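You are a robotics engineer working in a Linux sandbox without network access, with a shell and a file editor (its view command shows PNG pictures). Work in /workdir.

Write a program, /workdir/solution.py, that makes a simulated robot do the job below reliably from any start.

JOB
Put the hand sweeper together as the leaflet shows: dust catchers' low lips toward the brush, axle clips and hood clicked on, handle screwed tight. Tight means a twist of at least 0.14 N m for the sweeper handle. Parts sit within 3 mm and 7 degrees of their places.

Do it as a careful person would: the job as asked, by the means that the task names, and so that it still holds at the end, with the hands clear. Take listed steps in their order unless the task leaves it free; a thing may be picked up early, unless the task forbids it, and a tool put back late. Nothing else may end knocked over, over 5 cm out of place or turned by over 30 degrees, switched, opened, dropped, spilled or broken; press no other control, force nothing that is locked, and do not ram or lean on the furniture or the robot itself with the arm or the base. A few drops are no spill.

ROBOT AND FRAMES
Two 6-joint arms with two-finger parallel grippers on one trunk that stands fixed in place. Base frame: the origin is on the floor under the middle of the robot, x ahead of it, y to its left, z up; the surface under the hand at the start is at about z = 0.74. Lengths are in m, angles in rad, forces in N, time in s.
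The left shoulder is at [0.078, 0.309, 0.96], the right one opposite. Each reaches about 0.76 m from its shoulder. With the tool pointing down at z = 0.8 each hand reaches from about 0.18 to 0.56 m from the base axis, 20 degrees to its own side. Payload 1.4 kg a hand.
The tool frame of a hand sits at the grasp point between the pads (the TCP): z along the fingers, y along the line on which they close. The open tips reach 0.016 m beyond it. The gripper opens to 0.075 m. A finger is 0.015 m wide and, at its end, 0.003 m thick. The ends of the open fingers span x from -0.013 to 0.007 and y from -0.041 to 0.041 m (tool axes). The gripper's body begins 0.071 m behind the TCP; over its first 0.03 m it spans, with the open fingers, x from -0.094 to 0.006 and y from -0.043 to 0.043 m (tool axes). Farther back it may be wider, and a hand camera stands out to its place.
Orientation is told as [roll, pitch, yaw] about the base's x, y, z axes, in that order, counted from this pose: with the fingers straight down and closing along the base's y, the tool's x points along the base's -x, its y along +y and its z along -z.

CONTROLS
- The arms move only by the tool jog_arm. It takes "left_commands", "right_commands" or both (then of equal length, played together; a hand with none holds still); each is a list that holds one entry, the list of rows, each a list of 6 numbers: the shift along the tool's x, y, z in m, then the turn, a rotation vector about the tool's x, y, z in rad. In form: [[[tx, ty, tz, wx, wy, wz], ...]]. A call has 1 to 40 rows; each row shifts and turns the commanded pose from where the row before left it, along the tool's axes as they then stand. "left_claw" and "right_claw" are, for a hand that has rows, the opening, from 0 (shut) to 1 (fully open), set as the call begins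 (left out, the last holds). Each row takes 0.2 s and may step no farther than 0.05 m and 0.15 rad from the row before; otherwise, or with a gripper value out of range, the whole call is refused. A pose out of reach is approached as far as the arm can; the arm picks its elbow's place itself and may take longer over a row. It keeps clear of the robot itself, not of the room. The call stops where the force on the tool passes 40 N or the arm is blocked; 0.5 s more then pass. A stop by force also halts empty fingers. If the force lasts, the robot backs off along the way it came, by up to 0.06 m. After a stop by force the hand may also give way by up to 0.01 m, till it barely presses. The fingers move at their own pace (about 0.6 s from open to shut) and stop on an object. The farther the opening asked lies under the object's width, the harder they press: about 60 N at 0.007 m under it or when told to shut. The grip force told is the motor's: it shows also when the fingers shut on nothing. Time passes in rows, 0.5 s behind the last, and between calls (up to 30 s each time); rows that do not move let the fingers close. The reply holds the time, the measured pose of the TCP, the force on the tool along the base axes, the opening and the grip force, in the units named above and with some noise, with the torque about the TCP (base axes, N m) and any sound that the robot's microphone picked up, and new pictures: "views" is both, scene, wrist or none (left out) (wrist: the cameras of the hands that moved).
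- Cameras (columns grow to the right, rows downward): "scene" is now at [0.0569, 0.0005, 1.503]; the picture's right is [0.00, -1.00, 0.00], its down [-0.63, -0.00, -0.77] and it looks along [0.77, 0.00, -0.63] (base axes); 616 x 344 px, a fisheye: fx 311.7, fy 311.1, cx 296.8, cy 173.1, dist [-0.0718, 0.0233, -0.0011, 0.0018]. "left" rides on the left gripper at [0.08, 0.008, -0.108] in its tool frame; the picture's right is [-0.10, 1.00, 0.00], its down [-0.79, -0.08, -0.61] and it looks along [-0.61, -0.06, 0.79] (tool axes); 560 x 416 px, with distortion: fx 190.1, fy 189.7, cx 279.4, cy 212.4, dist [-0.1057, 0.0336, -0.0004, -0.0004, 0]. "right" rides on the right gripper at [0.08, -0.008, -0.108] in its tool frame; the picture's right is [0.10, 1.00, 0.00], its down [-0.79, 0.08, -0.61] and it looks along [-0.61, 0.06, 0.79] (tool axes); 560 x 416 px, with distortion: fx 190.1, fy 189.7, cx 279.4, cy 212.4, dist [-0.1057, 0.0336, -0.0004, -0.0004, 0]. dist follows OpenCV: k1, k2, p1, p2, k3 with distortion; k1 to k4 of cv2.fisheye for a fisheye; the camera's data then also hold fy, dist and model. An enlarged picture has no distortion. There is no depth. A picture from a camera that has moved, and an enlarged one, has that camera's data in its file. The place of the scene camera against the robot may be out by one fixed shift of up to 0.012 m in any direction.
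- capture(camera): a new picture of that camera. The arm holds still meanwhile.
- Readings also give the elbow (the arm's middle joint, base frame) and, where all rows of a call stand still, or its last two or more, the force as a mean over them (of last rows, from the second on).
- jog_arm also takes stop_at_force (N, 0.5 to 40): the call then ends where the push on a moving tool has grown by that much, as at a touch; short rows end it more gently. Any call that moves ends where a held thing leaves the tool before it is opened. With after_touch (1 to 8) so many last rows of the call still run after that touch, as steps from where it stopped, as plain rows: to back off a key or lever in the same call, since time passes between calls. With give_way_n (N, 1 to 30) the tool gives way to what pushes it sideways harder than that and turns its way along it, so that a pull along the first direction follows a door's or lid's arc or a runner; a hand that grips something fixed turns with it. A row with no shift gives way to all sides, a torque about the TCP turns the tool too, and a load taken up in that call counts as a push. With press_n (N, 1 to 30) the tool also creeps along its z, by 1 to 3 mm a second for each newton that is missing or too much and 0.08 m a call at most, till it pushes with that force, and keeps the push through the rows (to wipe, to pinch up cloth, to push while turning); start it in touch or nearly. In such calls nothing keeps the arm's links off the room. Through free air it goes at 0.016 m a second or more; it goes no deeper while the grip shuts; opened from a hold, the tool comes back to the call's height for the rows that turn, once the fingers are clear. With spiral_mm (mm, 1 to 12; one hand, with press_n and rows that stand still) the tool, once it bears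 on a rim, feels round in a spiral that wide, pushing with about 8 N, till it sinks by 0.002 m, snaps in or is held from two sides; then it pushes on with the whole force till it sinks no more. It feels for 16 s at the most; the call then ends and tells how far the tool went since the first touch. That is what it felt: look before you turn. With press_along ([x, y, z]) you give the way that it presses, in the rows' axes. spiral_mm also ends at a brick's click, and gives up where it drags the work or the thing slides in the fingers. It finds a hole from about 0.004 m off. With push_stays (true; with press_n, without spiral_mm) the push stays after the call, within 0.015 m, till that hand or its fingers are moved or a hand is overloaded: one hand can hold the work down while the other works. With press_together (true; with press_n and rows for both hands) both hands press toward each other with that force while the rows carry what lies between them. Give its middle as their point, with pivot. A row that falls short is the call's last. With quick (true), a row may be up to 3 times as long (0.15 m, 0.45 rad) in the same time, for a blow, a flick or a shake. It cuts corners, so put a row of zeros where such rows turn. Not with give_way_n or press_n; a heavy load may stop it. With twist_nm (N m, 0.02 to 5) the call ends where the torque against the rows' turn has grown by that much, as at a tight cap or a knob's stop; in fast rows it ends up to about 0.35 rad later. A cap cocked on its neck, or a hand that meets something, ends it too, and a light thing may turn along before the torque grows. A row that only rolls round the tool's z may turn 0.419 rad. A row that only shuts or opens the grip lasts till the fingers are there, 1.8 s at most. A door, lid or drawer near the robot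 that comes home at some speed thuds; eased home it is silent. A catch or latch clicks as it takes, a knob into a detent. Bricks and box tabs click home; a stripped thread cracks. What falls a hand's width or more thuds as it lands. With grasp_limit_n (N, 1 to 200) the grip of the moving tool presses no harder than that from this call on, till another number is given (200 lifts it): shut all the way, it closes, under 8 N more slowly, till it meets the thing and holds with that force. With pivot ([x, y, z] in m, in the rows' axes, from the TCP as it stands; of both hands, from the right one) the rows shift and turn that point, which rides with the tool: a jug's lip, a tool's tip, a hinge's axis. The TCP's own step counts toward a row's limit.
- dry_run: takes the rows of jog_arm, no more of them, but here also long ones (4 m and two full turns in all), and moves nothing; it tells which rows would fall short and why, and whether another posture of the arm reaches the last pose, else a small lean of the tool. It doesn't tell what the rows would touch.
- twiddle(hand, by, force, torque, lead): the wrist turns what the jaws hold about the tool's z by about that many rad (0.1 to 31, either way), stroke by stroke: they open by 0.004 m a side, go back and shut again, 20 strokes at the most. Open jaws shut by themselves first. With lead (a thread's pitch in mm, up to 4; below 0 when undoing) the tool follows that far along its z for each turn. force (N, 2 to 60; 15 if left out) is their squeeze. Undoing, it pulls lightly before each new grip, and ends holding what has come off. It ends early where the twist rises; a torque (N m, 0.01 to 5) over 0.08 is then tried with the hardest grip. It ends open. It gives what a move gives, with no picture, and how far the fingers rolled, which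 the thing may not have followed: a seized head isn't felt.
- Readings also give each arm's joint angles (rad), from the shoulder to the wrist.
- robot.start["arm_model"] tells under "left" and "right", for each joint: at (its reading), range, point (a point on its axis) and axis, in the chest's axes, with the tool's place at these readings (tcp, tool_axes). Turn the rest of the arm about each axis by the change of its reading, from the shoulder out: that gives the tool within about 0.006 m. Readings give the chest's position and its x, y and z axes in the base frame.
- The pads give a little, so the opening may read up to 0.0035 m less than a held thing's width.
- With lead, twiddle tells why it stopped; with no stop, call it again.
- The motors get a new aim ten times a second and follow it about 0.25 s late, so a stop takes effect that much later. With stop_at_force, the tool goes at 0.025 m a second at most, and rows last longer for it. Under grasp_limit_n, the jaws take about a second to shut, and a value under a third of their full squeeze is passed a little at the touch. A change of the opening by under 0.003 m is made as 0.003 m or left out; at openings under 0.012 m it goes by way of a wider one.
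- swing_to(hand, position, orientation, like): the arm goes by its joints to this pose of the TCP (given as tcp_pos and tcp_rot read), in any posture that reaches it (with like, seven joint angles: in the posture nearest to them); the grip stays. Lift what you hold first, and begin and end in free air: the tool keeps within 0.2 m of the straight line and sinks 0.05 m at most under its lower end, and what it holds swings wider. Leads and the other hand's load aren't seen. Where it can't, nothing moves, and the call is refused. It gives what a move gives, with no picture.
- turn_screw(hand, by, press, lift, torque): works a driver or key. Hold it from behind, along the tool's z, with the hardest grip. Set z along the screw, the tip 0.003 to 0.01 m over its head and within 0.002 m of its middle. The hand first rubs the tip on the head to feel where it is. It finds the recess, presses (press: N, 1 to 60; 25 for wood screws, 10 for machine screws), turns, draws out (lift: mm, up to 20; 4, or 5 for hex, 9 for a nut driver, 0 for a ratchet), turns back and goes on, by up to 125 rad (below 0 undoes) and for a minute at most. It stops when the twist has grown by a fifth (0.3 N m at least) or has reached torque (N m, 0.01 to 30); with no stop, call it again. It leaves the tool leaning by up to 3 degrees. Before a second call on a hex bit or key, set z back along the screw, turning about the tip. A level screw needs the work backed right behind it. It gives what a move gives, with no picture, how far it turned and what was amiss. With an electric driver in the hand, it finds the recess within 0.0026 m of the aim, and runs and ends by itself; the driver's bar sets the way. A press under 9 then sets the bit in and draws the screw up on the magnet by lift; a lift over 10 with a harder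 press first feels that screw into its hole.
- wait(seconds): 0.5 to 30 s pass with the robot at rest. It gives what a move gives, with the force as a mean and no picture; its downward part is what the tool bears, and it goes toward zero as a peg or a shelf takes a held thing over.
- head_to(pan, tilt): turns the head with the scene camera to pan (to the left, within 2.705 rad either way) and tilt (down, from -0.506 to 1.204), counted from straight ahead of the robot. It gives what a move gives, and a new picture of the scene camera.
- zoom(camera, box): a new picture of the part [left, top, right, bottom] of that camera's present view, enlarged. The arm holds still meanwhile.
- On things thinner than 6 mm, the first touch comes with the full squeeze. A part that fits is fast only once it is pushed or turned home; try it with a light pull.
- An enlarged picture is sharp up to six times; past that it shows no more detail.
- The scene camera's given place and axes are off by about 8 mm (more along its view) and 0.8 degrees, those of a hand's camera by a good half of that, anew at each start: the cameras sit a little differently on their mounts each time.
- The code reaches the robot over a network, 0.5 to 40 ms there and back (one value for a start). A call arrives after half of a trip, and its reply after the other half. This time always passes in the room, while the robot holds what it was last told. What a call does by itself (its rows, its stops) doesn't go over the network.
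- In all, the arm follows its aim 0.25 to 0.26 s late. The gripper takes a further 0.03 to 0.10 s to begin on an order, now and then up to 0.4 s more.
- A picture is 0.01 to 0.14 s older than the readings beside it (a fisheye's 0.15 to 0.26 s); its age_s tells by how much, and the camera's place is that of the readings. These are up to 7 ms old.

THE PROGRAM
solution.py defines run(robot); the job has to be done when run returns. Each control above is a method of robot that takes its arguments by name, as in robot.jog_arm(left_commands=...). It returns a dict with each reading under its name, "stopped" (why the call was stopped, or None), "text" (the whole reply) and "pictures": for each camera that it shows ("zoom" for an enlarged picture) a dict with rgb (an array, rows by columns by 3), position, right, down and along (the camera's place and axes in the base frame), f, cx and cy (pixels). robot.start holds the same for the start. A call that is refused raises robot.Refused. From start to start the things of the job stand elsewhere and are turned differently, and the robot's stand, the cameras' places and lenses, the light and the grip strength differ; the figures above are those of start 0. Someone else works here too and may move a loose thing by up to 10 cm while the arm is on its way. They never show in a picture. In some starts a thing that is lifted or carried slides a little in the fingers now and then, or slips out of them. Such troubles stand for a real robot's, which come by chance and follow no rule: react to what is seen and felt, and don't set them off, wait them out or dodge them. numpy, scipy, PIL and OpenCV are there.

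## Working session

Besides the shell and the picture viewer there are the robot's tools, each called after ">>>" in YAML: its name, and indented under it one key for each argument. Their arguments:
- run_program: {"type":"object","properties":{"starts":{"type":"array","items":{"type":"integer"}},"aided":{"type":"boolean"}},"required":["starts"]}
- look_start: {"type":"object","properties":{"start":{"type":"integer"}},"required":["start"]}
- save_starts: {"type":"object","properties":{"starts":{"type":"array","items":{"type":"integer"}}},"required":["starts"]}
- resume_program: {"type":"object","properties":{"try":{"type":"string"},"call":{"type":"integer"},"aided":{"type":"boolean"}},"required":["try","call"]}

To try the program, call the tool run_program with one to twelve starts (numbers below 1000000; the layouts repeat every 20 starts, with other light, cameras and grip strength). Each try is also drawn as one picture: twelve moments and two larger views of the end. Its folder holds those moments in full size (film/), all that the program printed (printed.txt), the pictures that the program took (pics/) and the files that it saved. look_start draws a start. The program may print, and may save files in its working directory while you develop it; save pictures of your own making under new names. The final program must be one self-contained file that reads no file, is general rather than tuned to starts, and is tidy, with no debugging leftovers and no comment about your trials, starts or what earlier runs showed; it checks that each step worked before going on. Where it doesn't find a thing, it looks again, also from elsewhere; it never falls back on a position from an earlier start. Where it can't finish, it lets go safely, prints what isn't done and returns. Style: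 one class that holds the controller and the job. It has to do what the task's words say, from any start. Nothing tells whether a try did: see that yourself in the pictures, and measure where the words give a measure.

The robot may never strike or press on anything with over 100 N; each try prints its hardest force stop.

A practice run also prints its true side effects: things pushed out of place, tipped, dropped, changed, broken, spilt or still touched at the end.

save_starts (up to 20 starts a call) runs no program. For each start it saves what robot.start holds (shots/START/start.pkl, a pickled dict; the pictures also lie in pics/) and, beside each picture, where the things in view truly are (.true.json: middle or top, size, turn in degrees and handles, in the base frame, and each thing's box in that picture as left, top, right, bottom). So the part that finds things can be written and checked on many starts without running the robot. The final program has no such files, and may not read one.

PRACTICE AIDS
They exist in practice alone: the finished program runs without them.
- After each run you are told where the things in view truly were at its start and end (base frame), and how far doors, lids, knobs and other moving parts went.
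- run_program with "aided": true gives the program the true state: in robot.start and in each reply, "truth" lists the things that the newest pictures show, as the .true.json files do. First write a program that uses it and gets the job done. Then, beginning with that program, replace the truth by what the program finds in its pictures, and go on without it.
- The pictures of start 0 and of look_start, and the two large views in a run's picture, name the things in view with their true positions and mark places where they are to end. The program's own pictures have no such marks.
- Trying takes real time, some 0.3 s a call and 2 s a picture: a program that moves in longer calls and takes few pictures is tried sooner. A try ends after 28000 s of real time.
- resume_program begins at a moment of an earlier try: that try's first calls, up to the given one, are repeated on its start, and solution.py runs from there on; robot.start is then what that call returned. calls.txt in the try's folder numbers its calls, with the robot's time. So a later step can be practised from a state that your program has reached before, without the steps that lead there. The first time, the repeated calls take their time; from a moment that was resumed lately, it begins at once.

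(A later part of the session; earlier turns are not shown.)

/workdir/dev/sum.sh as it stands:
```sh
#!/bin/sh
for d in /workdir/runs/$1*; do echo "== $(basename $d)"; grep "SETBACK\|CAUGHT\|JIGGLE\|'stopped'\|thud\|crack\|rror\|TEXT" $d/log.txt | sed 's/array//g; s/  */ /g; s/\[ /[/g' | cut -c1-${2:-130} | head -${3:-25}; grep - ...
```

```bash
cd /workdir; ls; wc -l src/*.py dev/harness.py; ls runs | tail -30; df -h /workdir | tail -1
```

```text
dev
mk.sh
pics
runs
shots
solution.py
src
start0
   179 src/a_geom.py
   319 src/b_model.py
   352 src/c_vision.py
   955 src/d_job.py
   193 dev/harness.py
  1998 total
037_start31
037_start32
037_start35
037_start37
037_start38
038_start0
039_start2
039_start3
040_start3
041_start3
042_start3
043_start3
044_start22
044_start26
044_start28
044_start29
044_start30
044_start33
044_start34
044_start35
044_start36
044_start38
044_start39
044_start40
045_start22
045_start28
045_start29
045_start38
045_start48
045_start58
/dev/vda        252G  3.5G   78G   5% /
```

```bash
cd /workdir; dev/sum.sh 045 200 14
```

```text
== 045_start22
#33 t100 SETBACK the fingers do not get down to the axle clip
clips done
== 045_start28
#60 t155 CAUGHT axle clip l 10 from [-1.6 -1.6 19.6 -0.8 0.6 -0.2] to [1.2 -1.6 7.5 -0.7 0.7 -0.1] push 3.5 [[1.5, -2.0, 1.8], [-0.4, -1.6, -1.9], [-0.4, -1.6, 0.5], [0.1, -1.6, 0.8], [0.9, -1.7, 8.2]
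clips done
== 045_start29
 #95 jog_arm {'stopped': 'stopped in row 2 (right hand): the arm was blocked; the commanded pose is now the measured one', 'heard': 'snap'}
clips done
== 045_start38
#45 t131 SETBACK the fingers missed the axle clip
clips done
== 045_start48
clips done
== 045_start58
clips done
```

```bash
cd /workdir; cat src/a_geom.py src/b_model.py
```

```text
import collections
import contextlib
import functools
import itertools
import math
from types import SimpleNamespace

import cv2
import numpy as np
from scipy.spatial.transform import Rotation

X, Y, Z = np.eye(3)


# ---------------------------------------------------------------- rigid motions

def turn(vector):
    """Rotation matrix of a rotation vector given in degrees."""
    return Rotation.from_rotvec(np.array(vector, float), degrees=True).as_matrix()


def turn_of(matrix):
    """Rotation vector, in degrees, of a rotation matrix or a pose."""
    return Rotation.from_matrix(matrix[:3, :3]).as_rotvec(degrees=True)


def pose(place=(0, 0, 0), axes=np.eye(3)):
    result = np.eye(4)
    result[:3, :3], result[:3, 3] = axes, place
    return result


def inverse(a):
    return pose(-a[:3, :3].T @ a[:3, 3], a[:3, :3].T)


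def carry(a, points):
    return np.asarray(points, float) @ a[:3, :3].T + a[:3, 3]


def shifted(a, shift):
    return pose(a[:3, 3] + shift, a[:3, :3])


def turned(a, vector, about=None):
    """Pose a, turned by a rotation vector about a point (its own origin if none)."""
    about = a[:3, 3] if about is None else np.asarray(about, float)
    return pose(about, turn(vector)) @ pose(-about) @ a


def screw(six):
    return pose(six[:3], turn(six[3:]))


def screw_of(a):
    return np.r_[a[:3, 3], turn_of(a)]


def gap(a, b):
    """Shift and turn, along the common axes, that take pose a to pose b."""
    return np.r_[b[:3, 3] - a[:3, 3], turn_of(b[:3, :3] @ a[:3, :3].T)]


def unit(v):
    v = np.asarray(v, float)
    return v / (np.linalg.norm(v, axis=-1, keepdims=True) + 1e-12)


def norm(v):
    return float(np.linalg.norm(v))


# ---------------------------------------------------------------- shapes

WOOD, GREY, YELLOW, BLUE, WHITE, RED, BLACK, STEEL, TABLE, OLIVE, UNKNOWN = range(11)
PAINTS = np.array([[170, 140, 100], [98, 103, 112], [210, 175, 45], [55, 92, 145],
                   [180, 180, 176], [170, 50, 50], [36, 36, 38], [135, 135, 135],
                   [105, 125, 145], [110, 90, 40], [90, 90, 90]], float)
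VIVID = (YELLOW, BLUE)
# How the paints look, in light and in shade, once the board is brought to its own colour.
PALETTE = [(WOOD, (170, 140, 100)), (WOOD, (90, 70, 48)), (WHITE, (110, 113, 92)), (WHITE, (190, 195, 160)),
           (YELLOW, (85, 58, 12)), (YELLOW, (200, 158, 50)), (RED, (90, 28, 14)), (RED, (170, 75, 60)),
           (RED, (205, 135, 122)), (TABLE, (134, 152, 143)), (TABLE, (80, 94, 92)), (BLUE, (35, 42, 60)),
           (BLUE, (55, 85, 115)), (BLUE, (86, 116, 152)), (BLACK, (30, 26, 22)), (BLACK, (42, 42, 36)),
           (GREY, (88, 90, 86))]


def loft(lower, upper, paint, round_=False, drawn=True):
    """A convex solid between two rings of points. Only drawn solids give edges to fit."""
    lower, upper = np.array(lower, float), np.array(upper, float)
    count = len(lower)
    corners = np.r_[lower, upper]
    low2, up2 = np.roll(lower, -1, 0), np.roll(upper, -1, 0)
    normals = unit(np.r_[np.cross(up2 - lower, upper - low2),
                         [np.cross(lower, low2).sum(0), np.cross(upper, up2).sum(0)]])
    anchors = np.r_[(lower + low2 + upper + up2) / 4, [lower.mean(0), upper.mean(0)]]
    normals *= np.sign(((anchors - corners.mean(0)) * normals).sum(1))[:, None]
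    sides = normals[:count]
    caps = [np.tile(normals[count + i], (count, 1)) for i in (0, 1)]
    edges = np.concatenate([np.stack([lower, low2, sides, caps[0]], 1),
                            np.stack([upper, up2, sides, caps[1]], 1),
                            np.stack([lower, upper, sides, np.roll(sides, 1, 0)], 1)])
    smooth = np.r_[np.zeros(2 * count, bool), np.full(count, round_)]
    keep = slice(None) if drawn else slice(0)
    return SimpleNamespace(planes=np.c_[normals, (normals * anchors).sum(1)], corners=corners,
                           edges=edges[keep], smooth=smooth[keep], paint=paint)


def box(xs, ys, zs, paint, drawn=True):
    ring = [(xs[0], ys[0]), (xs[1], ys[0]), (xs[1], ys[1]), (xs[0], ys[1])]
    return loft(*[[(x, y, z) for x, y in ring] for z in zs], paint, drawn=drawn)


def prism(outline, ys, paint):
    """An outline of (x, z) points, drawn out along y."""
    return loft(*[[(x, y, z) for x, z in outline] for y in ys], paint)


def rod(axis, through, ends, radii, paint, sides=24, drawn=True, rims=(True, True)):
    """A cylinder or cone along axis 0, 1 or 2. rims tells which of its ends show as edges."""
    angles = (np.arange(sides) + 0.5) * 2 * np.pi / sides
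    rings = [np.roll(np.c_[np.full(sides, end), r * np.cos(angles), r * np.sin(angles)], axis, 1)
             + through for end, r in zip(ends, np.broadcast_to(radii, 2))]
    solid = loft(*rings, paint, round_=True)
    keep = np.repeat([*rims, True], sides) & drawn
    solid.edges, solid.smooth = solid.edges[keep], solid.smooth[keep]
    return solid


def around(middle, half):
    return middle - half, middle + half


def shape(solids):
    """Solids packed into arrays for ray casting."""
    most = max(len(s.planes) for s in solids)
    dots = np.concatenate([np.linspace(a, b, int(norm(b - a) / 10) + 2) for s in solids for a, b in s.edges[:, :2]]
                          + [s.corners for s in solids])
    return SimpleNamespace(
        dots=dots[np.unique(np.rint(dots / 3), axis=0, return_index=True)[1]],
        planes=np.array([np.r_[s.planes, np.tile(s.planes[-1], (most - len(s.planes), 1))]
                         for s in solids], np.float32),
        low=np.array([s.corners.min(0) for s in solids], np.float32),
        high=np.array([s.corners.max(0) for s in solids], np.float32),
        middle=(dots.min(0) + dots.max(0)) / 2, hulls=[s.corners for s in solids],
        edges=np.concatenate([s.edges for s in solids]),
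        smooth=np.concatenate([s.smooth for s in solids]),
        paints=np.array([s.paint for s in solids]))


def cast(bodies, origin, rays):
    """Depth, surface normal, paint and body number where rays first meet (shape, pose) bodies."""
    depth, normal = np.full(len(rays), 1e5), np.tile(Z, (len(rays), 1))
    paint, owner = np.full(len(rays), TABLE), np.full(len(rays), -1)
    for number, (form, place) in enumerate(bodies):
        start = carry(inverse(place), origin).astype(np.float32)
        ways = (rays @ place[:3, :3] + 1e-9).astype(np.float32)
        a, b = (form.low.min(0) - start) / ways, (form.high.max(0) - start) / ways
        near = np.flatnonzero(np.minimum(a, b).max(1).clip(0) <= np.maximum(a, b).min(1))
        enter, leave = np.float32(0), np.float32(1e5)
        for k in range(3):
            a = (form.low[:, k] - start[k]) / ways[near, k, None]
            b = (form.high[:, k] - start[k]) / ways[near, k, None]
            enter, leave = np.maximum(enter, np.minimum(a, b)), np.minimum(leave, np.maximum(a, b))
        ray, solid = np.nonzero(enter <= leave)
        ray = near[ray]
        slope = np.einsum('pkc,pc->pk', form.planes[solid, :, :3], ways[ray])
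        reach = (form.planes[:, :, 3] - form.planes[:, :, :3] @ start)[solid] / (slope + 1e-12)
        entries = np.where(slope < 0, reach, -1e9)
        face, first = entries.argmax(1), entries.max(1)
        hit = (first <= np.where(slope >= 0, reach, 1e9).min(1)) & (first > 0) & (first < depth[ray])
        order = np.flatnonzero(hit)
        order = order[np.argsort(-first[order])]
        ray, solid = ray[order], solid[order]
        depth[ray], paint[ray], owner[ray] = first[order], form.paints[solid], number
        normal[ray] = form.planes[solid, face[order], :3] @ place[:3, :3].T
    return depth, normal, paint, owner


def clearance(bodies, points, radii, far=12.0):
    """The least room between balls and (shape, pose) bodies, told up to far."""
    least, radii = far, np.broadcast_to(radii, len(points))
    for form, place in bodies:
        local, reach = carry(inverse(place), points), far + radii[:, None]
        near = np.flatnonzero(((local > form.low.min(0) - reach) & (local < form.high.max(0) + reach)).all(1))
        local = local[near]
        outside = np.maximum(form.low - local[:, None], local[:, None] - form.high).clip(0)
        apart = np.linalg.norm(outside, axis=2)
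        point, solid = np.nonzero(apart < reach[near])
        if len(point):
            planes = form.planes[solid]
            depth = (np.einsum('pkc,pc->pk', planes[:, :, :3], local[point]) - planes[:, :, 3]).max(1)
            room = np.where(depth > 0, np.maximum(depth, apart[point, solid]), depth)
            least = min(least, float((room - radii[near[point]]).min()))
    return least


# ---------------------------------------------------------------- the kit (mm)
# The board's axes are the working frame: x away from the robot, y to its left, z up from its top.

SIDES = (1, -1)
ORIGIN = (0, 0, 0)
BOARD_HALF = np.array([160, 410])
TABLE_TOP = -9
NEST = (40, 0, 0)
AXLE_HEIGHT = 20.5
WHEEL_STANDS = [(-110.5, y, AXLE_HEIGHT) for y in (90, 30, -30, -90)]
ROLLER_STAND = (-120.5, -265.3, 20.2)
COMB_STANDS = [(-55.1, -265.4, 2), (-15.1, -265.4, 2)]
HANDLE_STAND = (125, -365, 4)
SEARCHED = (200, 500)


def board_shape():
    solids = [box((-160, 160), (-410, 410), (TABLE_TOP, 0), WOOD),
              box((-159, 159), (-409, 409), (-40, -0.5), WOOD, drawn=False),
              box((-260, 420), (-600, 700), (-40, TABLE_TOP), TABLE, drawn=False),
              box((-68, -2.2), around(-265.4, 85.2), (0, 9.7), WOOD),
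              box(around(HANDLE_STAND[0], 20.1), around(HANDLE_STAND[1], 20.1), (0, 15.7), WOOD)]
    cradles = [(stand, 7.5, 13.6) for stand in WHEEL_STANDS] + [(ROLLER_STAND, 76, 82.2)]
    for s in SIDES:
        for t in SIDES:
            solids += [box((NEST[0] + t * 76.9, NEST[0] + t * 86.3), (s * 85.3, s * 106.7), (0, 9.7), WOOD),
                       box((NEST[0] + t * 51.4, NEST[0] + t * 72.8), (s * 110.7, s * 120.2), (0, 9.7), WOOD),
                       box(around(60 + t * 25, 11.7), (-245 + s * 45.4, -245 + s * 66), (0, 7.3), WOOD)]
        for (x, y, _), inner, outer in cradles:
            ys = (y + s * inner, y + s * outer)
            solids.append(box(around(x, 9.7), ys, (0, 17.5), WOOD))
            solids += [box((x + t * 4.5, x + t * 9.7), ys, (17.5, 22.6), WOOD) for t in SIDES]
    return shape(solids)


def frame_shape():
    solids = []
    for s in SIDES:
        solids += [box((s * 72.1, s * 76), (-110, 110), (0, 28), GREY),
                   box((s * 30, s * 72.1), (-76, 76), (0, 4), GREY),
                   box((-72.1, 72.1), (s * 107, s * 110), (0, 28), GREY)]
        for ys, notches in (((s * 76, s * 86.1), (-36, 0, 36)), ((s * 102, s * 107), (-36, 36))):
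            solids.append(box((-72.1, 72.1), ys, (0, 17.7), GREY))
            starts = [(-72.1, -72.1)] + [(x + 3.4, x + 5) for x in notches]
            ends = [(x - 3.4, x - 5) for x in notches] + [(72.1, 72.1)]
            for (a, a_top), (b, b_top) in zip(starts, ends):
                solids.append(prism([(a, 17.7), (b, 17.7), (b, 26), (b_top, 28), (a_top, 28), (a, 26)], ys, GREY))
        for t in SIDES:
            peg, ys = (t * 58, s * 81, 0), (s * 71, s * 76)
            solids += [rod(2, peg, (28, 31.8), 2.4, GREY, 12), rod(2, peg, (31.8, 34.6), (2.4, 1.2), GREY, 12),
                       box(around(t * 25, 4.55), ys, (0, 16), GREY)]
            cheek = ((4.55, 16), (1.8, 16), (1.8, 26), (2.9, 28), (4.55, 28))
            solids += [prism([(t * 25 + u * x, z) for x, z in cheek], ys, GREY) for u in SIDES]
    return shape(solids)


def wheel_shape():
    return shape([rod(1, ORIGIN, (-4, 4), 20, BLACK), rod(1, ORIGIN, (-6.6, 6.6), 14.6, WHITE),
                  rod(1, ORIGIN, (-12.3, 12.3), 3, STEEL, 12)]
                 + [rod(1, ORIGIN, (s * 4, s * 6), (20, 18), BLACK) for s in SIDES])


def roller_shape():
    return shape([rod(1, ORIGIN, (-50, 50), 18.5, BLACK, rims=(False, False)),
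                  rod(1, ORIGIN, (-68, 68), 8.1, YELLOW), rod(1, ORIGIN, (-74.9, 74.9), 7.3, BLACK),
                  rod(1, ORIGIN, (-83.6, 83.6), 3, STEEL, 12)]
                 + [rod(1, ORIGIN, (s * 68, s * 69.7), (8.1, 7.35), YELLOW) for s in SIDES]
                 + [rod(1, ORIGIN, (s * 83.6, s * 84.8), (3, 2), STEEL, 12) for s in SIDES])


def clip_shape():
    return shape([box((-68.1, 68.1), (-4.9, 4.9), (0, 5.8), YELLOW),
                  box((-15.8, 15.8), (-2.7, 2.7), (5.8, 24.6), YELLOW)]
                 + [box(around(x, 2.3), (-4, 4), (-3, 0), YELLOW) for x in (-36, 0, 36)]
                 + [rod(2, (s * 58, 0, 0), (-0.02, 5.82), 2.8, BLACK, 12) for s in SIDES])


def comb_shape():
    return shape([box((-1.45, 1.45), (-75.5, 75.5), (8, 17.9), BLUE),
                  box((-1.45, 1.45), (-15.8, 15.8), (17.9, 35.9), BLUE),
                  box((-1, 1), (-70, 70), (0, 8), UNKNOWN, drawn=False)]
                 + [box((-1.45, 1.45), (s * 70, s * 75.4), (0, 8), BLUE) for s in SIDES])


def catcher_shape():
    """Its low lip is at +x."""
    return shape([box((-20.35, 20.35), (-74.9, 74.9), (0, 2), WHITE),
                  box((-20.35, -18), (-74.9, 74.9), (2, 22), WHITE),
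                  box((18, 20.35), (-74.9, 74.9), (2, 6.7), WHITE),
                  box((-17.4, 12), (-2.3, 2.3), (2, 45.9), WHITE)]
                 + [box((-18, 18), (s * 72.6, s * 74.9), (2, 22), WHITE) for s in SIDES])


def hood_shape():
    rings = [[(x, y, z), (-x, y, z), (-x, -y, z), (x, -y, z)] for x, y, z in ((79.4, 113.9, 0.5), (78.4, 112.3, 36.8))]
    return shape([loft(*rings, RED), rod(2, ORIGIN, (36.8, 56.5), 13.8, BLACK, rims=(True, False)),
                  rod(2, ORIGIN, (56.5, 56.6), 13.8, STEEL), rod(2, ORIGIN, (56.6, 56.65), 7.2, BLACK)])


def handle_shape():
    """From the tip of its thread upward."""
    profile = [((0, 2), (3.3, 4.8), BLACK, (True, False)), ((2, 12), 4.8, BLACK, (False, False)),
               ((12, 23), 11, STEEL, (True, False)), ((23, 27.5), (11, 8), STEEL, (False, False)),
               ((27.5, 53), 8, STEEL, (False, False)), ((53, 56), (12.2, 13.2), BLACK, (True, False)),
               ((56, 128), 13.2, BLACK, (False, False)), ((128, 133), (13.2, 9.6), BLACK, (False, True))]
    return shape([rod(2, ORIGIN, ends, radii, paint, rims=rims) for ends, radii, paint, rims in profile])


# ---------------------------------------------------------------- hands and arms

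DOWN = np.diag([-1.0, 1.0, -1.0])
PAD = np.array([-2.0, 0.0, 10.0])
FINGER_FRONT = 6.5
FINGER_CUTS = np.array([(16, -6.8, 2.45), (-11.5, -26.5, 7.35), (-38, -43, 18.4), (-60, -93, 27.4)])  # z, back, thick
FRICTION = np.array([7.5, 11.0, 8.5, 6.5, 5.5, 5.0]) / 1000
BACKLASH = 0.004
STIFFNESS = np.array([80.0, 80.0, 80.0, 10.0, 10.0, 10.0])
JOINT_LOW = np.array([-2.5, -1.5, 0.2, -1.27, -1.5, -2.04])
JOINT_HIGH = np.array([2.5, 2.0, 2.75, 1.76, 1.5, 2.04])


@functools.lru_cache(maxsize=64)
def hand_shape(opening):
    solids = [box((-94, 10), (-46, 46), (-101, -62), UNKNOWN, drawn=False),
              rod(2, (-44.5, 0, 0), (-270, -101), 42, UNKNOWN, 12, drawn=False),
              box((-15, 85), (-14, 14), (-142, -116), UNKNOWN, drawn=False),
              box((72, 110), (-24, 24), (-138, -109), UNKNOWN, drawn=False)]
    for s in SIDES:
        inner = s * (opening / 2 + 0.23)
        rings = [[(FINGER_FRONT, inner, z), (FINGER_FRONT, inner + s * thick, z),
                  (back, inner + s * thick, z), (back, inner, z)] for z, back, thick in FINGER_CUTS]
        solids += [loft(a, b, BLACK) for a, b in zip(rings, rings[1:])]
        solids.append(box((-94, 10), (inner - s * 3, inner + s * 28), (-72, -52), UNKNOWN, drawn=False))
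    return shape(solids)


@functools.lru_cache(maxsize=None)
def hand_balls(opening):
    """Centres and radii of balls that cover the hand, in the tool's axes."""
    balls = [(86, y, -116, 15) for y in (-14, -5, 5, 14)] + [(x, 0, -122, 12) for x in range(0, 80, 15)]
    balls += [(-44.5, 0, -125, 46), (-44.5, 0, -166, 68), (-44.5, 0, -215, 50), (-44.5, 0, -260, 44)]
    balls += [(x, y, z, 11) for x in np.linspace(-87, 0, 7) for y in np.linspace(-38, 38, 6) for z in (-72, -95)]
    for z in (16, 14, 11, 8, 4, 0, -5, -11, -18, -25, -32, -39, -46, -53, -60, -68):
        back, thick = (np.interp(-z, -FINGER_CUTS[:, 0], FINGER_CUTS[:, k]) for k in (1, 2))
        balls += [(x, s * (opening / 2 + out), z, max(-z - 5, 0) / 15) for s in SIDES for out in (0, thick)
                  for x in np.linspace(back, FINGER_FRONT, 4 + int(-back / 12))]
    balls = np.array(balls, float)
    return balls[:, :3], balls[:, 3]


TIPS = hand_balls(0)[0][:, 2] > 5
JAW_PLAY = 13


def first_joint(side):
    return np.array([60.0, 300.0 if side == 'left' else -300.0, 960.0])


def joints_of(side, tool):
    """The six joint angles for a tool pose in the base frame, and how far the arm stretches for it."""
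    x, y, z = tool[:3, :3].T
    wrist = tool[:3, 3] - 166.1 * z - 44.5 * x - first_joint(side)
    swing = math.atan2(wrist[1], wrist[0])
    out = np.array([math.cos(swing), math.sin(swing), 0])
    pitch = math.atan2(z @ out, z[2]) % math.tau
    far, high = wrist @ out - 20 - 74 * math.sin(pitch), wrist[2] - 74 * math.cos(pitch)
    stretch = math.hypot(far, high)
    elbow = math.acos(max(-1, min(0.975, (stretch ** 2 - 264 ** 2 - 252.2 ** 2) / (2 * 264 * 252.2))))
    shoulder = math.atan2(far, high) - math.atan2(252.2 * math.sin(elbow), 264 + 252.2 * math.cos(elbow))
    hinge = Z * math.sin(pitch) - out * math.cos(pitch)
    aside = math.asin(max(-1, min(1, z[1] * out[0] - z[0] * out[1])))
    return np.array([swing, shoulder, elbow, pitch - shoulder - elbow, aside,
                     math.atan2(-y @ hinge, -x @ hinge)]), stretch


def tool_of(side, joints):
    a = np.degrees(joints)
    links = ((first_joint(side), Z), (20 * X, Y), (264 * Z, Y), (252.2 * Z, Y), (74 * Z, -X), (166.1 * Z, -Z))
    turns = turn([axis * angle for (_, axis), angle in zip(links, a)])
    tool = np.eye(4)
    for (offset, _), axes in zip(links, turns):
        tool = tool @ pose(offset, axes)
    return tool @ pose(44.5 * X)


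def trunk_room(side, joints):
    """How near the hand's camera and body come to the space that the robot keeps clear round its trunk."""
    centres = carry(tool_of(side, joints), [(87, 0, -117), (-49, 0, -78)])
    beyond = np.c_[centres[:, 0], np.abs(centres[:, 1]), centres[:, 2]] - (159, 276, 853)
    return (np.linalg.norm(beyond.clip(0), axis=1) - (17, 70)).min()


def give(side, joints, point, push):
    """How far the aim must lie beyond the springy joints for a point of the tool to push upward (N)."""
    tool = tool_of(side, joints) @ pose(point)
    rates = np.array([gap(tool, tool_of(side, joints + nudge) @ pose(point)) for nudge in np.eye(6) * 1e-5]) * 1e5
    return push * rates[:, 2] / 1000 / STIFFNESS


# ---------------------------------------------------------------- kinds of parts

PITCHES = (-20, -10, 0, 10, 20, 30, 40, 48)
FIRST_TURN = 30
HALF_TURN = pose(axes=turn(180 * Z))


def grasps(deepest, closing, approach, width, final=False, cost=0.0, pitches=PITCHES, liked=15, leeway=25):
    """Ways to hold a part, each a tool pose in its axes, with the fingertips reaching as far as deepest."""
    found = []
    for y in (closing, -closing):
        for pitch in pitches:
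            axes = np.array([np.cross(y, approach), y, approach]).T @ turn(-pitch * Y)
            beyond = max((np.array([x, 0, FINGER_CUTS[0, 0]]) - PAD) @ axes.T @ approach
                         for x in (FINGER_FRONT, FINGER_CUTS[0, 1]))
            found.append(SimpleNamespace(tool=pose(deepest - axes @ PAD - beyond * approach, axes), width=width,
                                         way=approach, final=final, onward=[],
                                         cost=cost + ((pitch - liked) / leeway) ** 2))
    return found


def altered(thing, **changes):
    return SimpleNamespace(**{**vars(thing), **changes})


def kind(name, form, paints, lies, holds, goals, period=180, spin=None, lean=(3, 3), entry=10, drop=0,
         down=4.3, clicks=False, leaning=(), flat=(), weight=0.0):
    """A kind of part.

    lies are its resting poses on a flat top, period the yaw after which it looks the same, and spin the axis
    that it is round about. goals are its places in the frame. It first meets the frame at entry above them,
    counts as in once the arm reads less than down, and is let go at drop above them.
    """
    flat, leaning = list(flat or lies[:1]), list(leaning)
    twins = [pose(axes=turn(yaw * Z) @ turn(roll * Y)) for yaw in range(0, 360, 15 if spin == 2 else period)
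             for roll in ((0, -15, 15, -30, 30) if spin == 1 else (0,))]
    return SimpleNamespace(**locals())


def lying(height, axis=Z, angle=0):
    return pose((0, 0, height), turn(axis * angle))


WHEEL = kind('wheel', wheel_shape(), [BLACK], [lying(20), lying(11.5, X, 70), lying(11.5, X, -70)],
             grasps((0, 0, 5), Y, -Z, 13.2, final=True, pitches=(0, 10, 20, 30))
             + [hold for s in SIDES for hold in grasps((0, s * 6, 0), X, s * Y, 40, cost=2)],
             [pose((x, y, AXLE_HEIGHT)) for y in (94, -94) for x in (36, -36)],
             spin=1, entry=28, drop=3.5, down=9)
ROLLER = kind('brush roller', roller_shape(), [BLACK], [lying(18.5)],
              grasps((0, 0, -8), X, -Z, 37, final=True, liked=10),
              [pose((0, 0, AXLE_HEIGHT))], spin=1, entry=15, weight=0.3)
ON_ITS_SIDE = [lying(5.2, X, 96.5), lying(5.2, X, -96.5)]
CLIP = kind('axle clip', clip_shape(), [YELLOW], ON_ITS_SIDE + [lying(7.3)],
            grasps((0, 0, 9), Y, -Z, 5.4, final=True, liked=10, leeway=13)
            + [hold for s in SIDES for x in (-58, -48, 48, 58) for hold in grasps((x, s * 3.4, 2.9), Z, s * Y, 5.8)]
            + [hold for roll, z in ((0, 10), (50, 12), (-50, 12), (90, 15), (-90, 15), (110, 19), (-110, 19))
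               for hold in grasps((0, 2.2 * np.sign(roll), z), X, turn(roll * X) @ -Z, 31.6, cost=2 + (z > 15),
                                  pitches=PITCHES + (43, 46, 50, 53, 56))],
            [pose((0, y, 28)) for y in (81, -81)], lean=(14, 3), entry=10, clicks=True,
            leaning=[lying(5, X, roll) for roll in (62, -62)], flat=ON_ITS_SIDE + [lying(3)])
CATCHER = kind('dust catcher', catcher_shape(), [WHITE], [lying(0)],
               grasps((-2.7, 0, 29), Y, -Z, 4.6, final=True)
               + grasps((-2.7, 0, 29), X, -Z, 29.4, final=True, cost=3),
               [pose((51, 0, 4), turn(180 * Z)), pose((-51, 0, 4))], period=360, lean=(3, 12), entry=31, down=6)
ON_ITS_FACE = [shifted(lying(1.5, Y, s * 90), -s * 18 * X) for s in SIDES]
COMB = kind('brush comb', comb_shape(), [BLUE], ON_ITS_FACE + [lying(0)],
            grasps((0, 0, 21), Y, -Z, 31.6, final=True) + grasps((0, 0, 21), X, -Z, 2.9, final=True, cost=3)
            + [hold for s in SIDES for y in (-50, 50) for hold in grasps((s * 1.7, y, 9), Z, s * X, 17.9, cost=3)]
            + [hold for s in SIDES for hold in grasps((s * 1.7, 0, 27), Y, s * X, 31.6, cost=2)],
            [pose((x, 0, 16)) for x in (25, -25)], entry=18, drop=1.5, down=5.3, flat=ON_ITS_FACE)
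HOOD = kind('hood', hood_shape(), [RED], [lying(0)],
            [hold for yaw in range(0, 180, 30) for hold in
             grasps((0, 0, 39), turn(yaw * Z) @ Y, -Z, 28, final=True, cost=min(yaw, 180 - yaw) / 30,
                    liked=10, leeway=9)],
            [pose((0, 0, 22))], entry=10, clicks=True, weight=2.1)
HANDLE = kind('handle', handle_shape(), [BLACK], [lying(11, Y, 86)],
              [SimpleNamespace(tool=pose(72 * Z, axes) @ pose((5, 0, -2)), width=26.8, way=axes[:, 2], final=True,
                               onward=[pose(axes=turn(-FIRST_TURN * Z))], cost=((tilt - 55) / 20) ** 2)
               for tilt in (45, 55, 65) for axes in [turn(-tilt * Y) @ DOWN]]
              + [hold for way in (X, Y, -X) for hold in grasps(10 * way + 108 * Z, np.cross(Z, way), way, 26.8, cost=2)],
              [pose((0, 0, 65.8))], period=360, spin=2, entry=13, drop=7.3, down=10, weight=1.0)
LEAFLET = (WHEEL, ROLLER, CLIP, CATCHER, COMB, HOOD, HANDLE)


def pushed(form, place, touch, step):
    """The pose of a body on a flat top after a point of it has been pushed along by a small step."""
    middle = carry(place, form.middle)
    spread = np.linalg.norm((carry(place, form.dots) - middle)[:, :2], axis=1).mean()
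    lever = np.cross(Z, touch - middle) / spread
    slide = np.linalg.solve(np.eye(3) + np.outer(lever, lever), step)
    return shifted(turned(place, Z * math.degrees(lever @ slide / spread), middle), slide)


def upright(sort, place, up=Z):
    """The same pose of a round part, rolled so that its z is as near to up as can be."""
    if sort.spin != 1 or abs(place[:3, 1] @ up) > 0.99:
        return place
    y = place[:3, 1]
    x = unit(np.cross(y, up))
    return pose(place[:3, 3], np.array([x, y, np.cross(x, y)]).T)
```

```bash
cd /workdir; sed -n 1,330p src/d_job.py
```

```text
# ---------------------------------------------------------------- the job

ROW_GRAIN = np.repeat([0.1, 0.01], 3)  # The robot takes rows in whole steps of so many mm and degrees.
WRIST_BOX = (160, 80, 400, 260)
FINGER_BOX = (160, 150, 400, 328)
MEETING = (410, 0, 865)
REST = {'left': (230, 480, 990), 'right': (260, -345, 985)}
SCOUTING = ((60, 270), (-60, 270), (-20, 60))
TIGHT = 0.14
FREE_TWIST = 0.07
SEATING_PUSH = 3.5
ASIDES = np.array([0 * X, 0 * X, X, -X, Y, -Y, 1.8 * X, -1.8 * X])
THREAD_PUSH = 2.5
THREAD_SQUEEZE = 22
HOVER = 24
FAR_PICK = 493
PULLING_COST = 30
MOST_SETBACKS = 8
ENOUGH_EDGES = 70
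SURROUNDINGS = shape([box((205, 400), (-900, 900), (-40, 400), UNKNOWN),
                      box((-400, 400), (-900, -560), (-40, 900), UNKNOWN)])


class Setback(Exception):
    """A step didn't come out as it should."""


def holds(arm, hold):
    """Whether the fingers are as far apart as on a part in this hold."""
    return max(hold.width - 4.5, 0.3 * hold.width) < arm.opening < hold.width + 1.5


def sits(sort, place, seat):
    """Whether a part in this pose lies in a seat, any way round that looks the same."""
    misses = (gap(seat, upright(sort, place @ twin, seat[:3, 2])) for twin in sort.twins)
    return any(norm(miss[:3]) < 3.5 and norm(miss[3:]) < 6 for miss in misses)


class SweeperJob:
    """Puts the sweeper together, steering each hand by what its own camera sees."""

    def __init__(self, robot):
        self.robot, self.heard = robot, ''
        self.board = pose((470, 120, 749))
        self.doubt = np.diag(np.r_[10, 10, 4, 0.3, 0.3, 1, np.tile(np.radians([0.8, 1, 1.5, 2, 2, 2]), 2)] ** 2)
        self.left, self.right = self.arms = [
            SimpleNamespace(side=side, slots=slice(first, first + 6), offsets=np.zeros(6), lead=np.zeros(6),
                            lags=np.array([-FRICTION, FRICTION]), joints=np.zeros(6), load=None, push=0,
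                            parked=False, astray=False, unsure=False, unseen=0)
            for side, first in (('left', 6), ('right', 12))]
        self.read(robot.start)
        for arm in self.arms:
            arm.aim, arm.goal, arm.seen_at = arm.told, arm.joints, arm.joints
            arm.lens = view_of(robot.start['pictures'][arm.side])
            arm.mount = arm.told_mount = inverse(arm.told) @ arm.lens.told
        self.ground = SimpleNamespace(form=board_shape(), pose=pose())
        self.frame = SimpleNamespace(form=frame_shape(), pose=pose(NEST))
        stands = ([(WHEEL, stand) for stand in WHEEL_STANDS] + [(COMB, stand) for stand in COMB_STANDS]
                  + [(ROLLER, ROLLER_STAND), (HANDLE, HANDLE_STAND)])
        self.parts = [SimpleNamespace(kind=sort, form=sort.form, pose=stand and pose(stand), goal=None,
                                      stands=bool(stand), awkward=False, pulls=0, failed=collections.Counter())
                      for sort, stand in stands + [(sort, None) for sort in (HOOD, CATCHER, CATCHER, CLIP, CLIP)]]

    # ------------------------------------------------------------ moving

    def read(self, reply):
        self.heard += reply.get('heard') or ''
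        for arm in self.arms:
            axes = Rotation.from_euler('xyz', reply[arm.side + '_tcp_rot']).as_matrix() @ DOWN
            arm.opening = reply[arm.side + '_gripper_width'] * 1000
            arm.angles = reply[arm.side + '_joint angles']
            arm.twist = reply[arm.side + '_wrist_torque'][2]
            arm.force = np.array(reply.get(arm.side + '_mean force', reply[arm.side + '_ft_force']))
            self.note_pose(arm, pose(np.array(reply[arm.side + '_tcp_pos']) * 1000, axes))

    def note_pose(self, arm, told):
        swing, arm.told, arm.joints = arm.joints[0], told, joints_of(arm.side, told)[0]
        arm.play = np.clip(arm.joints[0] - swing, -BACKLASH, BACKLASH)
        arm.joints[0] -= arm.play
        if arm.load:
            arm.load.pose = self.where(arm) @ arm.grip

    def where(self, arm, joints=None):
        """The tool's true pose over the board, for joint angles as the motors tell them."""
        return inverse(self.board) @ tool_of(arm.side, (arm.joints if joints is None else joints) + arm.offsets)

    def joints_for(self, arm, tool):
        return joints_of(arm.side, self.board @ tool)[0] - arm.offsets

    def send(self, arm, aims, opening=None, **options):
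        """Lead the commanded pose through the joint angles in aims."""
        rows = []
        for joints in aims:
            end = tool_of(arm.side, np.clip(joints, JOINT_LOW, JOINT_HIGH))
            whole = gap(arm.aim, end)
            for count in range(int(max(norm(whole[:3]) / 48, norm(whole[3:]) / 8.3)) + 1, 0, -1):
                step = np.round(screw_of(inverse(arm.aim) @ end) / count / ROW_GRAIN) * ROW_GRAIN
                arm.aim = arm.aim @ screw(step)
                rows.append([*step[:3] / 1000, *np.radians(step[3:])])
        if opening is not None:
            options[arm.side + '_claw'] = float(np.clip(opening / 75, 0, 1))
        for first in range(0, len(rows), 40):
            reply = self.robot.jog_arm(**{arm.side + '_commands': [rows[first:first + 40]]}, **options)
            self.read(reply)
            trouble = reply['stopped'] or next((reply[key] for key in reply
                                                if 'out of reach' in key and not arm.astray), None)
            if trouble:
                for each in self.arms:
                    each.aim, each.goal, each.lead, each.astray = each.told, each.joints, np.zeros(6), True
                raise Setback(f'the {arm.side} arm stopped: {trouble}')

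    def bearing(self, arm):
        """What the aim needs on top to bear the load's weight and to push down as wanted."""
        point, weight = (arm.grip[:3, 3], arm.load.kind.weight) if arm.load else (PAD, 0)
        return give(arm.side, arm.goal, point, weight - arm.push) if weight or arm.push else 0

    def drive(self, arm, path, pace=1.0, free=True, **options):
        """Ease along a path of joint angles, leading each joint by its friction, which free moves tell."""
        path, arm.parked = np.array([arm.goal] + list(path)), False
        tools = [tool_of(arm.side, joints) for joints in path]
        steps = np.array([gap(a, b) for a, b in zip(tools, tools[1:])])
        lengths = np.maximum(np.linalg.norm(steps[:, :3], axis=1) / 42, np.linalg.norm(steps[:, 3:], axis=1) / 7.5)
        marks = np.r_[0, np.cumsum(lengths + 1e-6)]
        count = int(marks[-1] * 1.57 / pace) + 1
        aims = []
        for mark in marks[-1] * (1 - np.cos(np.pi * np.arange(1, count + 1) / count)) / 2:
            joints = np.array([np.interp(mark, marks, column) for column in path.T])
            arm.lead = np.clip(arm.lead + 4 * (joints - arm.goal), *arm.lags)
            arm.goal = joints
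            aims.append(joints + arm.lead + self.bearing(arm))
        self.send(arm, aims, **options)
        if free:
            steady = (arm.lags == arm.lead) & ((path[-1] - path[max(len(path) - 3, 0)]) * [[-1], [1]] > 0.015)
            arm.lags = arm.lags + 0.25 * steady * np.clip(arm.goal - arm.joints, -0.008, 0.008)

    def line(self, arm, start, end):
        """Joint angles along the straight way between two tool poses."""
        first, last = self.joints_for(arm, start), self.joints_for(arm, end)
        count = int(max(norm(end[:3, 3] - start[:3, 3]) / 15, np.abs(last - first).max() / 0.1)) + 1
        path = []
        for share in np.arange(1, count + 1) / count:
            axes = self.where(arm, first + share * (last - first))[:3, :3]
            path.append(self.joints_for(arm, pose(start[:3, 3] + share * (end[:3, 3] - start[:3, 3]), axes)))
        return path

    def move(self, arm, tool, pace=0.2, **options):
        self.drive(arm, self.line(arm, self.where(arm, arm.goal), tool), pace, **options)

    def shift(self, arm, way, pace=0.2):
        self.move(arm, shifted(self.where(arm, arm.goal), way), pace, free=False)

    def settle(self, arm):
        """Lead the joints that friction keeps a little off their goals somewhat harder."""
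        for _ in range(2):
            if 1.5 < norm(gap(self.where(arm), self.where(arm, arm.goal))[:3]) < 8:
                miss = arm.goal - arm.joints
                lead = np.where(miss * arm.lead > 0, arm.lead + miss, np.where(miss > 0, arm.lags[1], arm.lags[0]))
                arm.lead = np.where(np.abs(miss) > 0.002, lead, arm.lead)
                self.send(arm, [arm.goal + arm.lead + self.bearing(arm)])

    def rates(self, arm):
        """How the load's pose changes with each joint."""
        return np.transpose([gap(arm.load.pose, self.where(arm, arm.joints + nudge) @ arm.grip)
                             for nudge in np.eye(6) * 1e-5]) * 1e5

    def rest_joints(self, arm):
        """Aim each joint at where it stands, in the middle of its friction."""
        arm.goal, arm.lead = arm.joints, np.r_[arm.play, arm.lags.mean(0)[1:]]

    def square_up(self, arm, place):
        """Coax the wrist through its friction till the load is neither aside of a place nor turned from it.

        The shoulder's swing stays as it is: it has play, which only a picture tells.
        """
        rates = self.rates(arm)
        measure = np.array([np.r_[unit(rates[:3, 0]), 0, 0, 0], np.r_[0, 0, 0, 1.3 * Z]])
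        lead = np.zeros(6)
        for _ in range(6):
            self.rest_joints(arm)
            miss = measure @ gap(arm.load.pose, place)
            if np.abs(miss).max() < 0.25:
                break
            step = np.r_[0, 0, 0, 0, np.linalg.solve(measure @ rates[:, 4:], miss)]
            way, lag = np.sign(step), np.where(step > 0, arm.lags[1], arm.lags[0])
            lead = np.where(np.abs(step) > 0.001, way * np.maximum(way * lead + 0.0015, way * lag - 0.001), arm.lead)
            self.send(arm, [arm.goal + step + lead + self.bearing(arm)])
        self.rest_joints(arm)

    def glide(self, arm, place):
        """A step of the load down to a place, by two joints that never turn back, so their friction stays the same."""
        rates, way = self.rates(arm)[:3], gap(arm.load.pose, place)[:3]
        if way[2] < 0:
            pitch = min(np.linalg.lstsq(rates[:, [1, 3]], way, rcond=None)[0][1], 0)
            step = np.array([0, (way[2] - rates[2, 3] * pitch) / rates[2, 1], 0, pitch, 0, 0])
            arm.lead[[1, 3]] = arm.lags[1, 1], arm.lags[0, 3]
            self.send(arm, [arm.goal + share * step + arm.lead + self.bearing(arm) for share in (0.5, 0.9, 1)])
            arm.goal = arm.goal + step

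    def set_jaws(self, arm, opening, rows=3, **options):
        self.send(arm, [joints_of(arm.side, arm.aim)[0]] * rows, opening, **options)

    def travel(self, arm, tool, **options):
        """Up, across just above whatever is in the way, and down to a tool pose."""
        start = self.where(arm, arm.goal)
        opening = max(arm.opening, options.get('opening', 0))
        wanted = min(22, self.room(arm, start, opening, 25) + 25) if norm(gap(start, tool)[:3]) < 30 else 22
        for height in np.arange(min(start[2, 3], tool[2, 3]), 260, 15):
            a, b = (shifted(end, Z * max(height - end[2, 3], 0)) for end in (start, tool))
            across = self.line(arm, a, b)
            if all(self.room(arm, self.where(arm, joints), opening, 25) > wanted
                   for joints in [self.joints_for(arm, a)] + across):
                break
        self.drive(arm, self.line(arm, start, a) + across + self.line(arm, b, tool), **options)

    def park(self, arm):
        """Take a hand out of the way. After a stop, this also makes its commanded pose known again."""
        if not arm.parked:
            self.travel(arm, inverse(self.board) @ pose(REST[arm.side], DOWN))
        if arm.astray:
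            self.read(self.robot.swing_to(hand=arm.side, position=[value / 1000 for value in REST[arm.side]],
                                          orientation=[0, 0, 0], like=list(arm.angles)))
            arm.aim, arm.goal, arm.lead = pose(REST[arm.side], DOWN), arm.joints, np.zeros(6)
        arm.parked, arm.astray = True, False

    def room(self, arm, tool, opening, far=8, alone=False):
        """How near the hand, with its load, would come to the things on the board."""
        centres, radii = hand_balls(round(opening))
        if arm.load:
            centres = np.r_[centres, carry(arm.grip, arm.load.form.dots)]
            radii = np.r_[radii, np.zeros(len(arm.load.form.dots))]
        other = self.other(arm)
        bodies = self.bodies(arm.load, other.load) if alone else self.bodies(arm.load) + [self.hand(other)]
        return clearance(bodies, carry(tool, centres), radii, far)

    def other(self, arm):
        return self.right if arm is self.left else self.left

    # ------------------------------------------------------------ seeing

    def bodies(self, *without):
        return [(thing.form, thing.pose) for thing in [self.ground, self.frame] + self.parts
                if thing.pose is not None and all(thing is not other for other in without)]

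    def hand(self, arm):
        return hand_shape(round(arm.opening, 1)), self.where(arm)

    def hands(self):
        return [self.hand(arm) for arm in self.arms]

    def picture(self, camera, frame=None):
        if frame is None:
            return view_of(self.robot.capture(camera=camera)['pictures'][camera])
        return view_of(self.robot.zoom(camera=camera, box=[float(edge) for edge in frame])['pictures']['zoom'])

    def find_mount(self, arm):
        """Where the hand's camera really sits, from the look of the fingers."""
        self.set_jaws(arm, 70)
        view = self.picture(arm.side, FINGER_BOX)
        view.pose = arm.mount
        fit = wide_fit(view, [(hand_shape(round(arm.opening, 1)), pose())], [], arm.mount, [4, 4, 8, .3, .3, .3])
        arm.mount = inverse(fit.motion) @ arm.mount
        return fit

    def survey(self, first=False):
        """Enlarged views of both halves of the board from the head, with the hands out of the way."""
        for arm in self.arms:
            self.park(arm)
        whole = view_of(self.robot.head_to(pan=0.25, tilt=1.0)['pictures']['scene'])
        whole.pose, whole.hidden_by = inverse(self.board) @ whole.told, self.hands()
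        fit = wide_fit(whole, self.bodies(), [], pose(), [45, 45, 5, .7, .7, 3] if first else [12, 12, 12, .7, .7, 1])
        if fit.share < 0.5:
            raise Setback('the work board is not in sight')
        whole.pose = inverse(fit.motion) @ whole.pose
        if first:
            seen, eye = whole.told @ inverse(whole.pose), whole.told[:3, 3]
            place = eye + (seen[:3, 3] - eye) * (self.board[2, 3] - eye[2]) / (seen[2, 3] - eye[2])
            self.board = pose((place + seen[:3, 3]) / 2 * [1, 1, 0] + self.board[2, 3] * Z, turn(turn_of(seen) * Z))
        views = []
        for middle in pixels_of(whole, [(0, 230, 0), (0, -210, 0)]):
            view = self.picture('scene', np.r_[middle - 92, np.minimum(middle + 92, whole.size)])
            axes = whole.pose[:3, :3] @ whole.told[:3, :3].T @ view.told[:3, :3]
            view.pose, view.hidden_by = pose(whole.pose[:3, 3], axes), self.hands()
            fit = wide_fit(view, self.bodies(), [], pose(), [5, 5, 8, .7, .7, .7])
            view.pose = inverse(fit.motion) @ view.pose
            views.append(view)
        return views

    def scout(self, arm, far, aside):
        """A view from a hand's camera, held high over its own side of the board."""
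        self.park(self.other(arm))
        self.travel(arm, pose((far, aside if arm is self.left else -aside, 170), turn(-30 * Y) @ DOWN))
        return self.look(arm)

    def spot_missing(self, views):
        for part in self.parts:
            if part.pose is None:
                fits = [fit for view in views for fit in [spot(view, part.kind, self.bodies())] if fit]
                fit = max(fits, key=lambda fit: fit.worth, default=None)
                if fit and fit.share > 0.5 and fit.count > 25:
                    part.pose = fit.pose

    def search(self):
        """Look for the missing parts from the head, and then from closer by."""
        self.spot_missing(self.survey())
        for arm, (far, aside) in itertools.product(self.arms, SCOUTING):
            if any(part.pose is None for part in self.parts):
                self.spot_missing([self.scout(arm, far, aside)])

    def sensitivity(self, arm):
        """How the tool's true pose changes with the board's pose and the joints' offsets."""
        tool, table = self.where(arm), np.zeros((6, 18))
        table[:, :6] = np.transpose([gap(tool, screw(nudge) @ tool) for nudge in np.eye(6) * 1e-3]) * 1e3
        table[:, arm.slots] = np.transpose([gap(tool, self.where(arm, arm.joints + nudge))
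                                            for nudge in np.eye(6) * 1e-5]) * 1e5
        return table

    def framing(self, arm, part):
        """The part of a hand camera's picture that holds the fingertips, their surroundings and a part."""
        local = carry(inverse(self.where(arm) @ arm.mount) @ part.pose, part.form.dots)
        pixels = to_pixels(arm.lens, local[local[:, 2] > 0.4 * np.linalg.norm(local, axis=1)])
        pixels = np.r_[pixels - 25, pixels + 25, np.reshape(WRIST_BOX, (2, 2))].clip(0, arm.lens.size)
        return np.r_[pixels.min(0), pixels.max(0)]

    def look(self, arm, part=None):
        """A picture from a hand's camera, enlarged round a part if one is given, that tells where the hand is."""
        view = self.picture(arm.side, part and self.framing(arm, part))
        self.note_pose(arm, view.told @ inverse(arm.told_mount))
        drift = np.zeros(18)
        drift[:3] = 0.4
        drift[arm.slots] = np.minimum(0.002 + 0.01 * np.abs(arm.joints - arm.seen_at).max(), 0.007)
```

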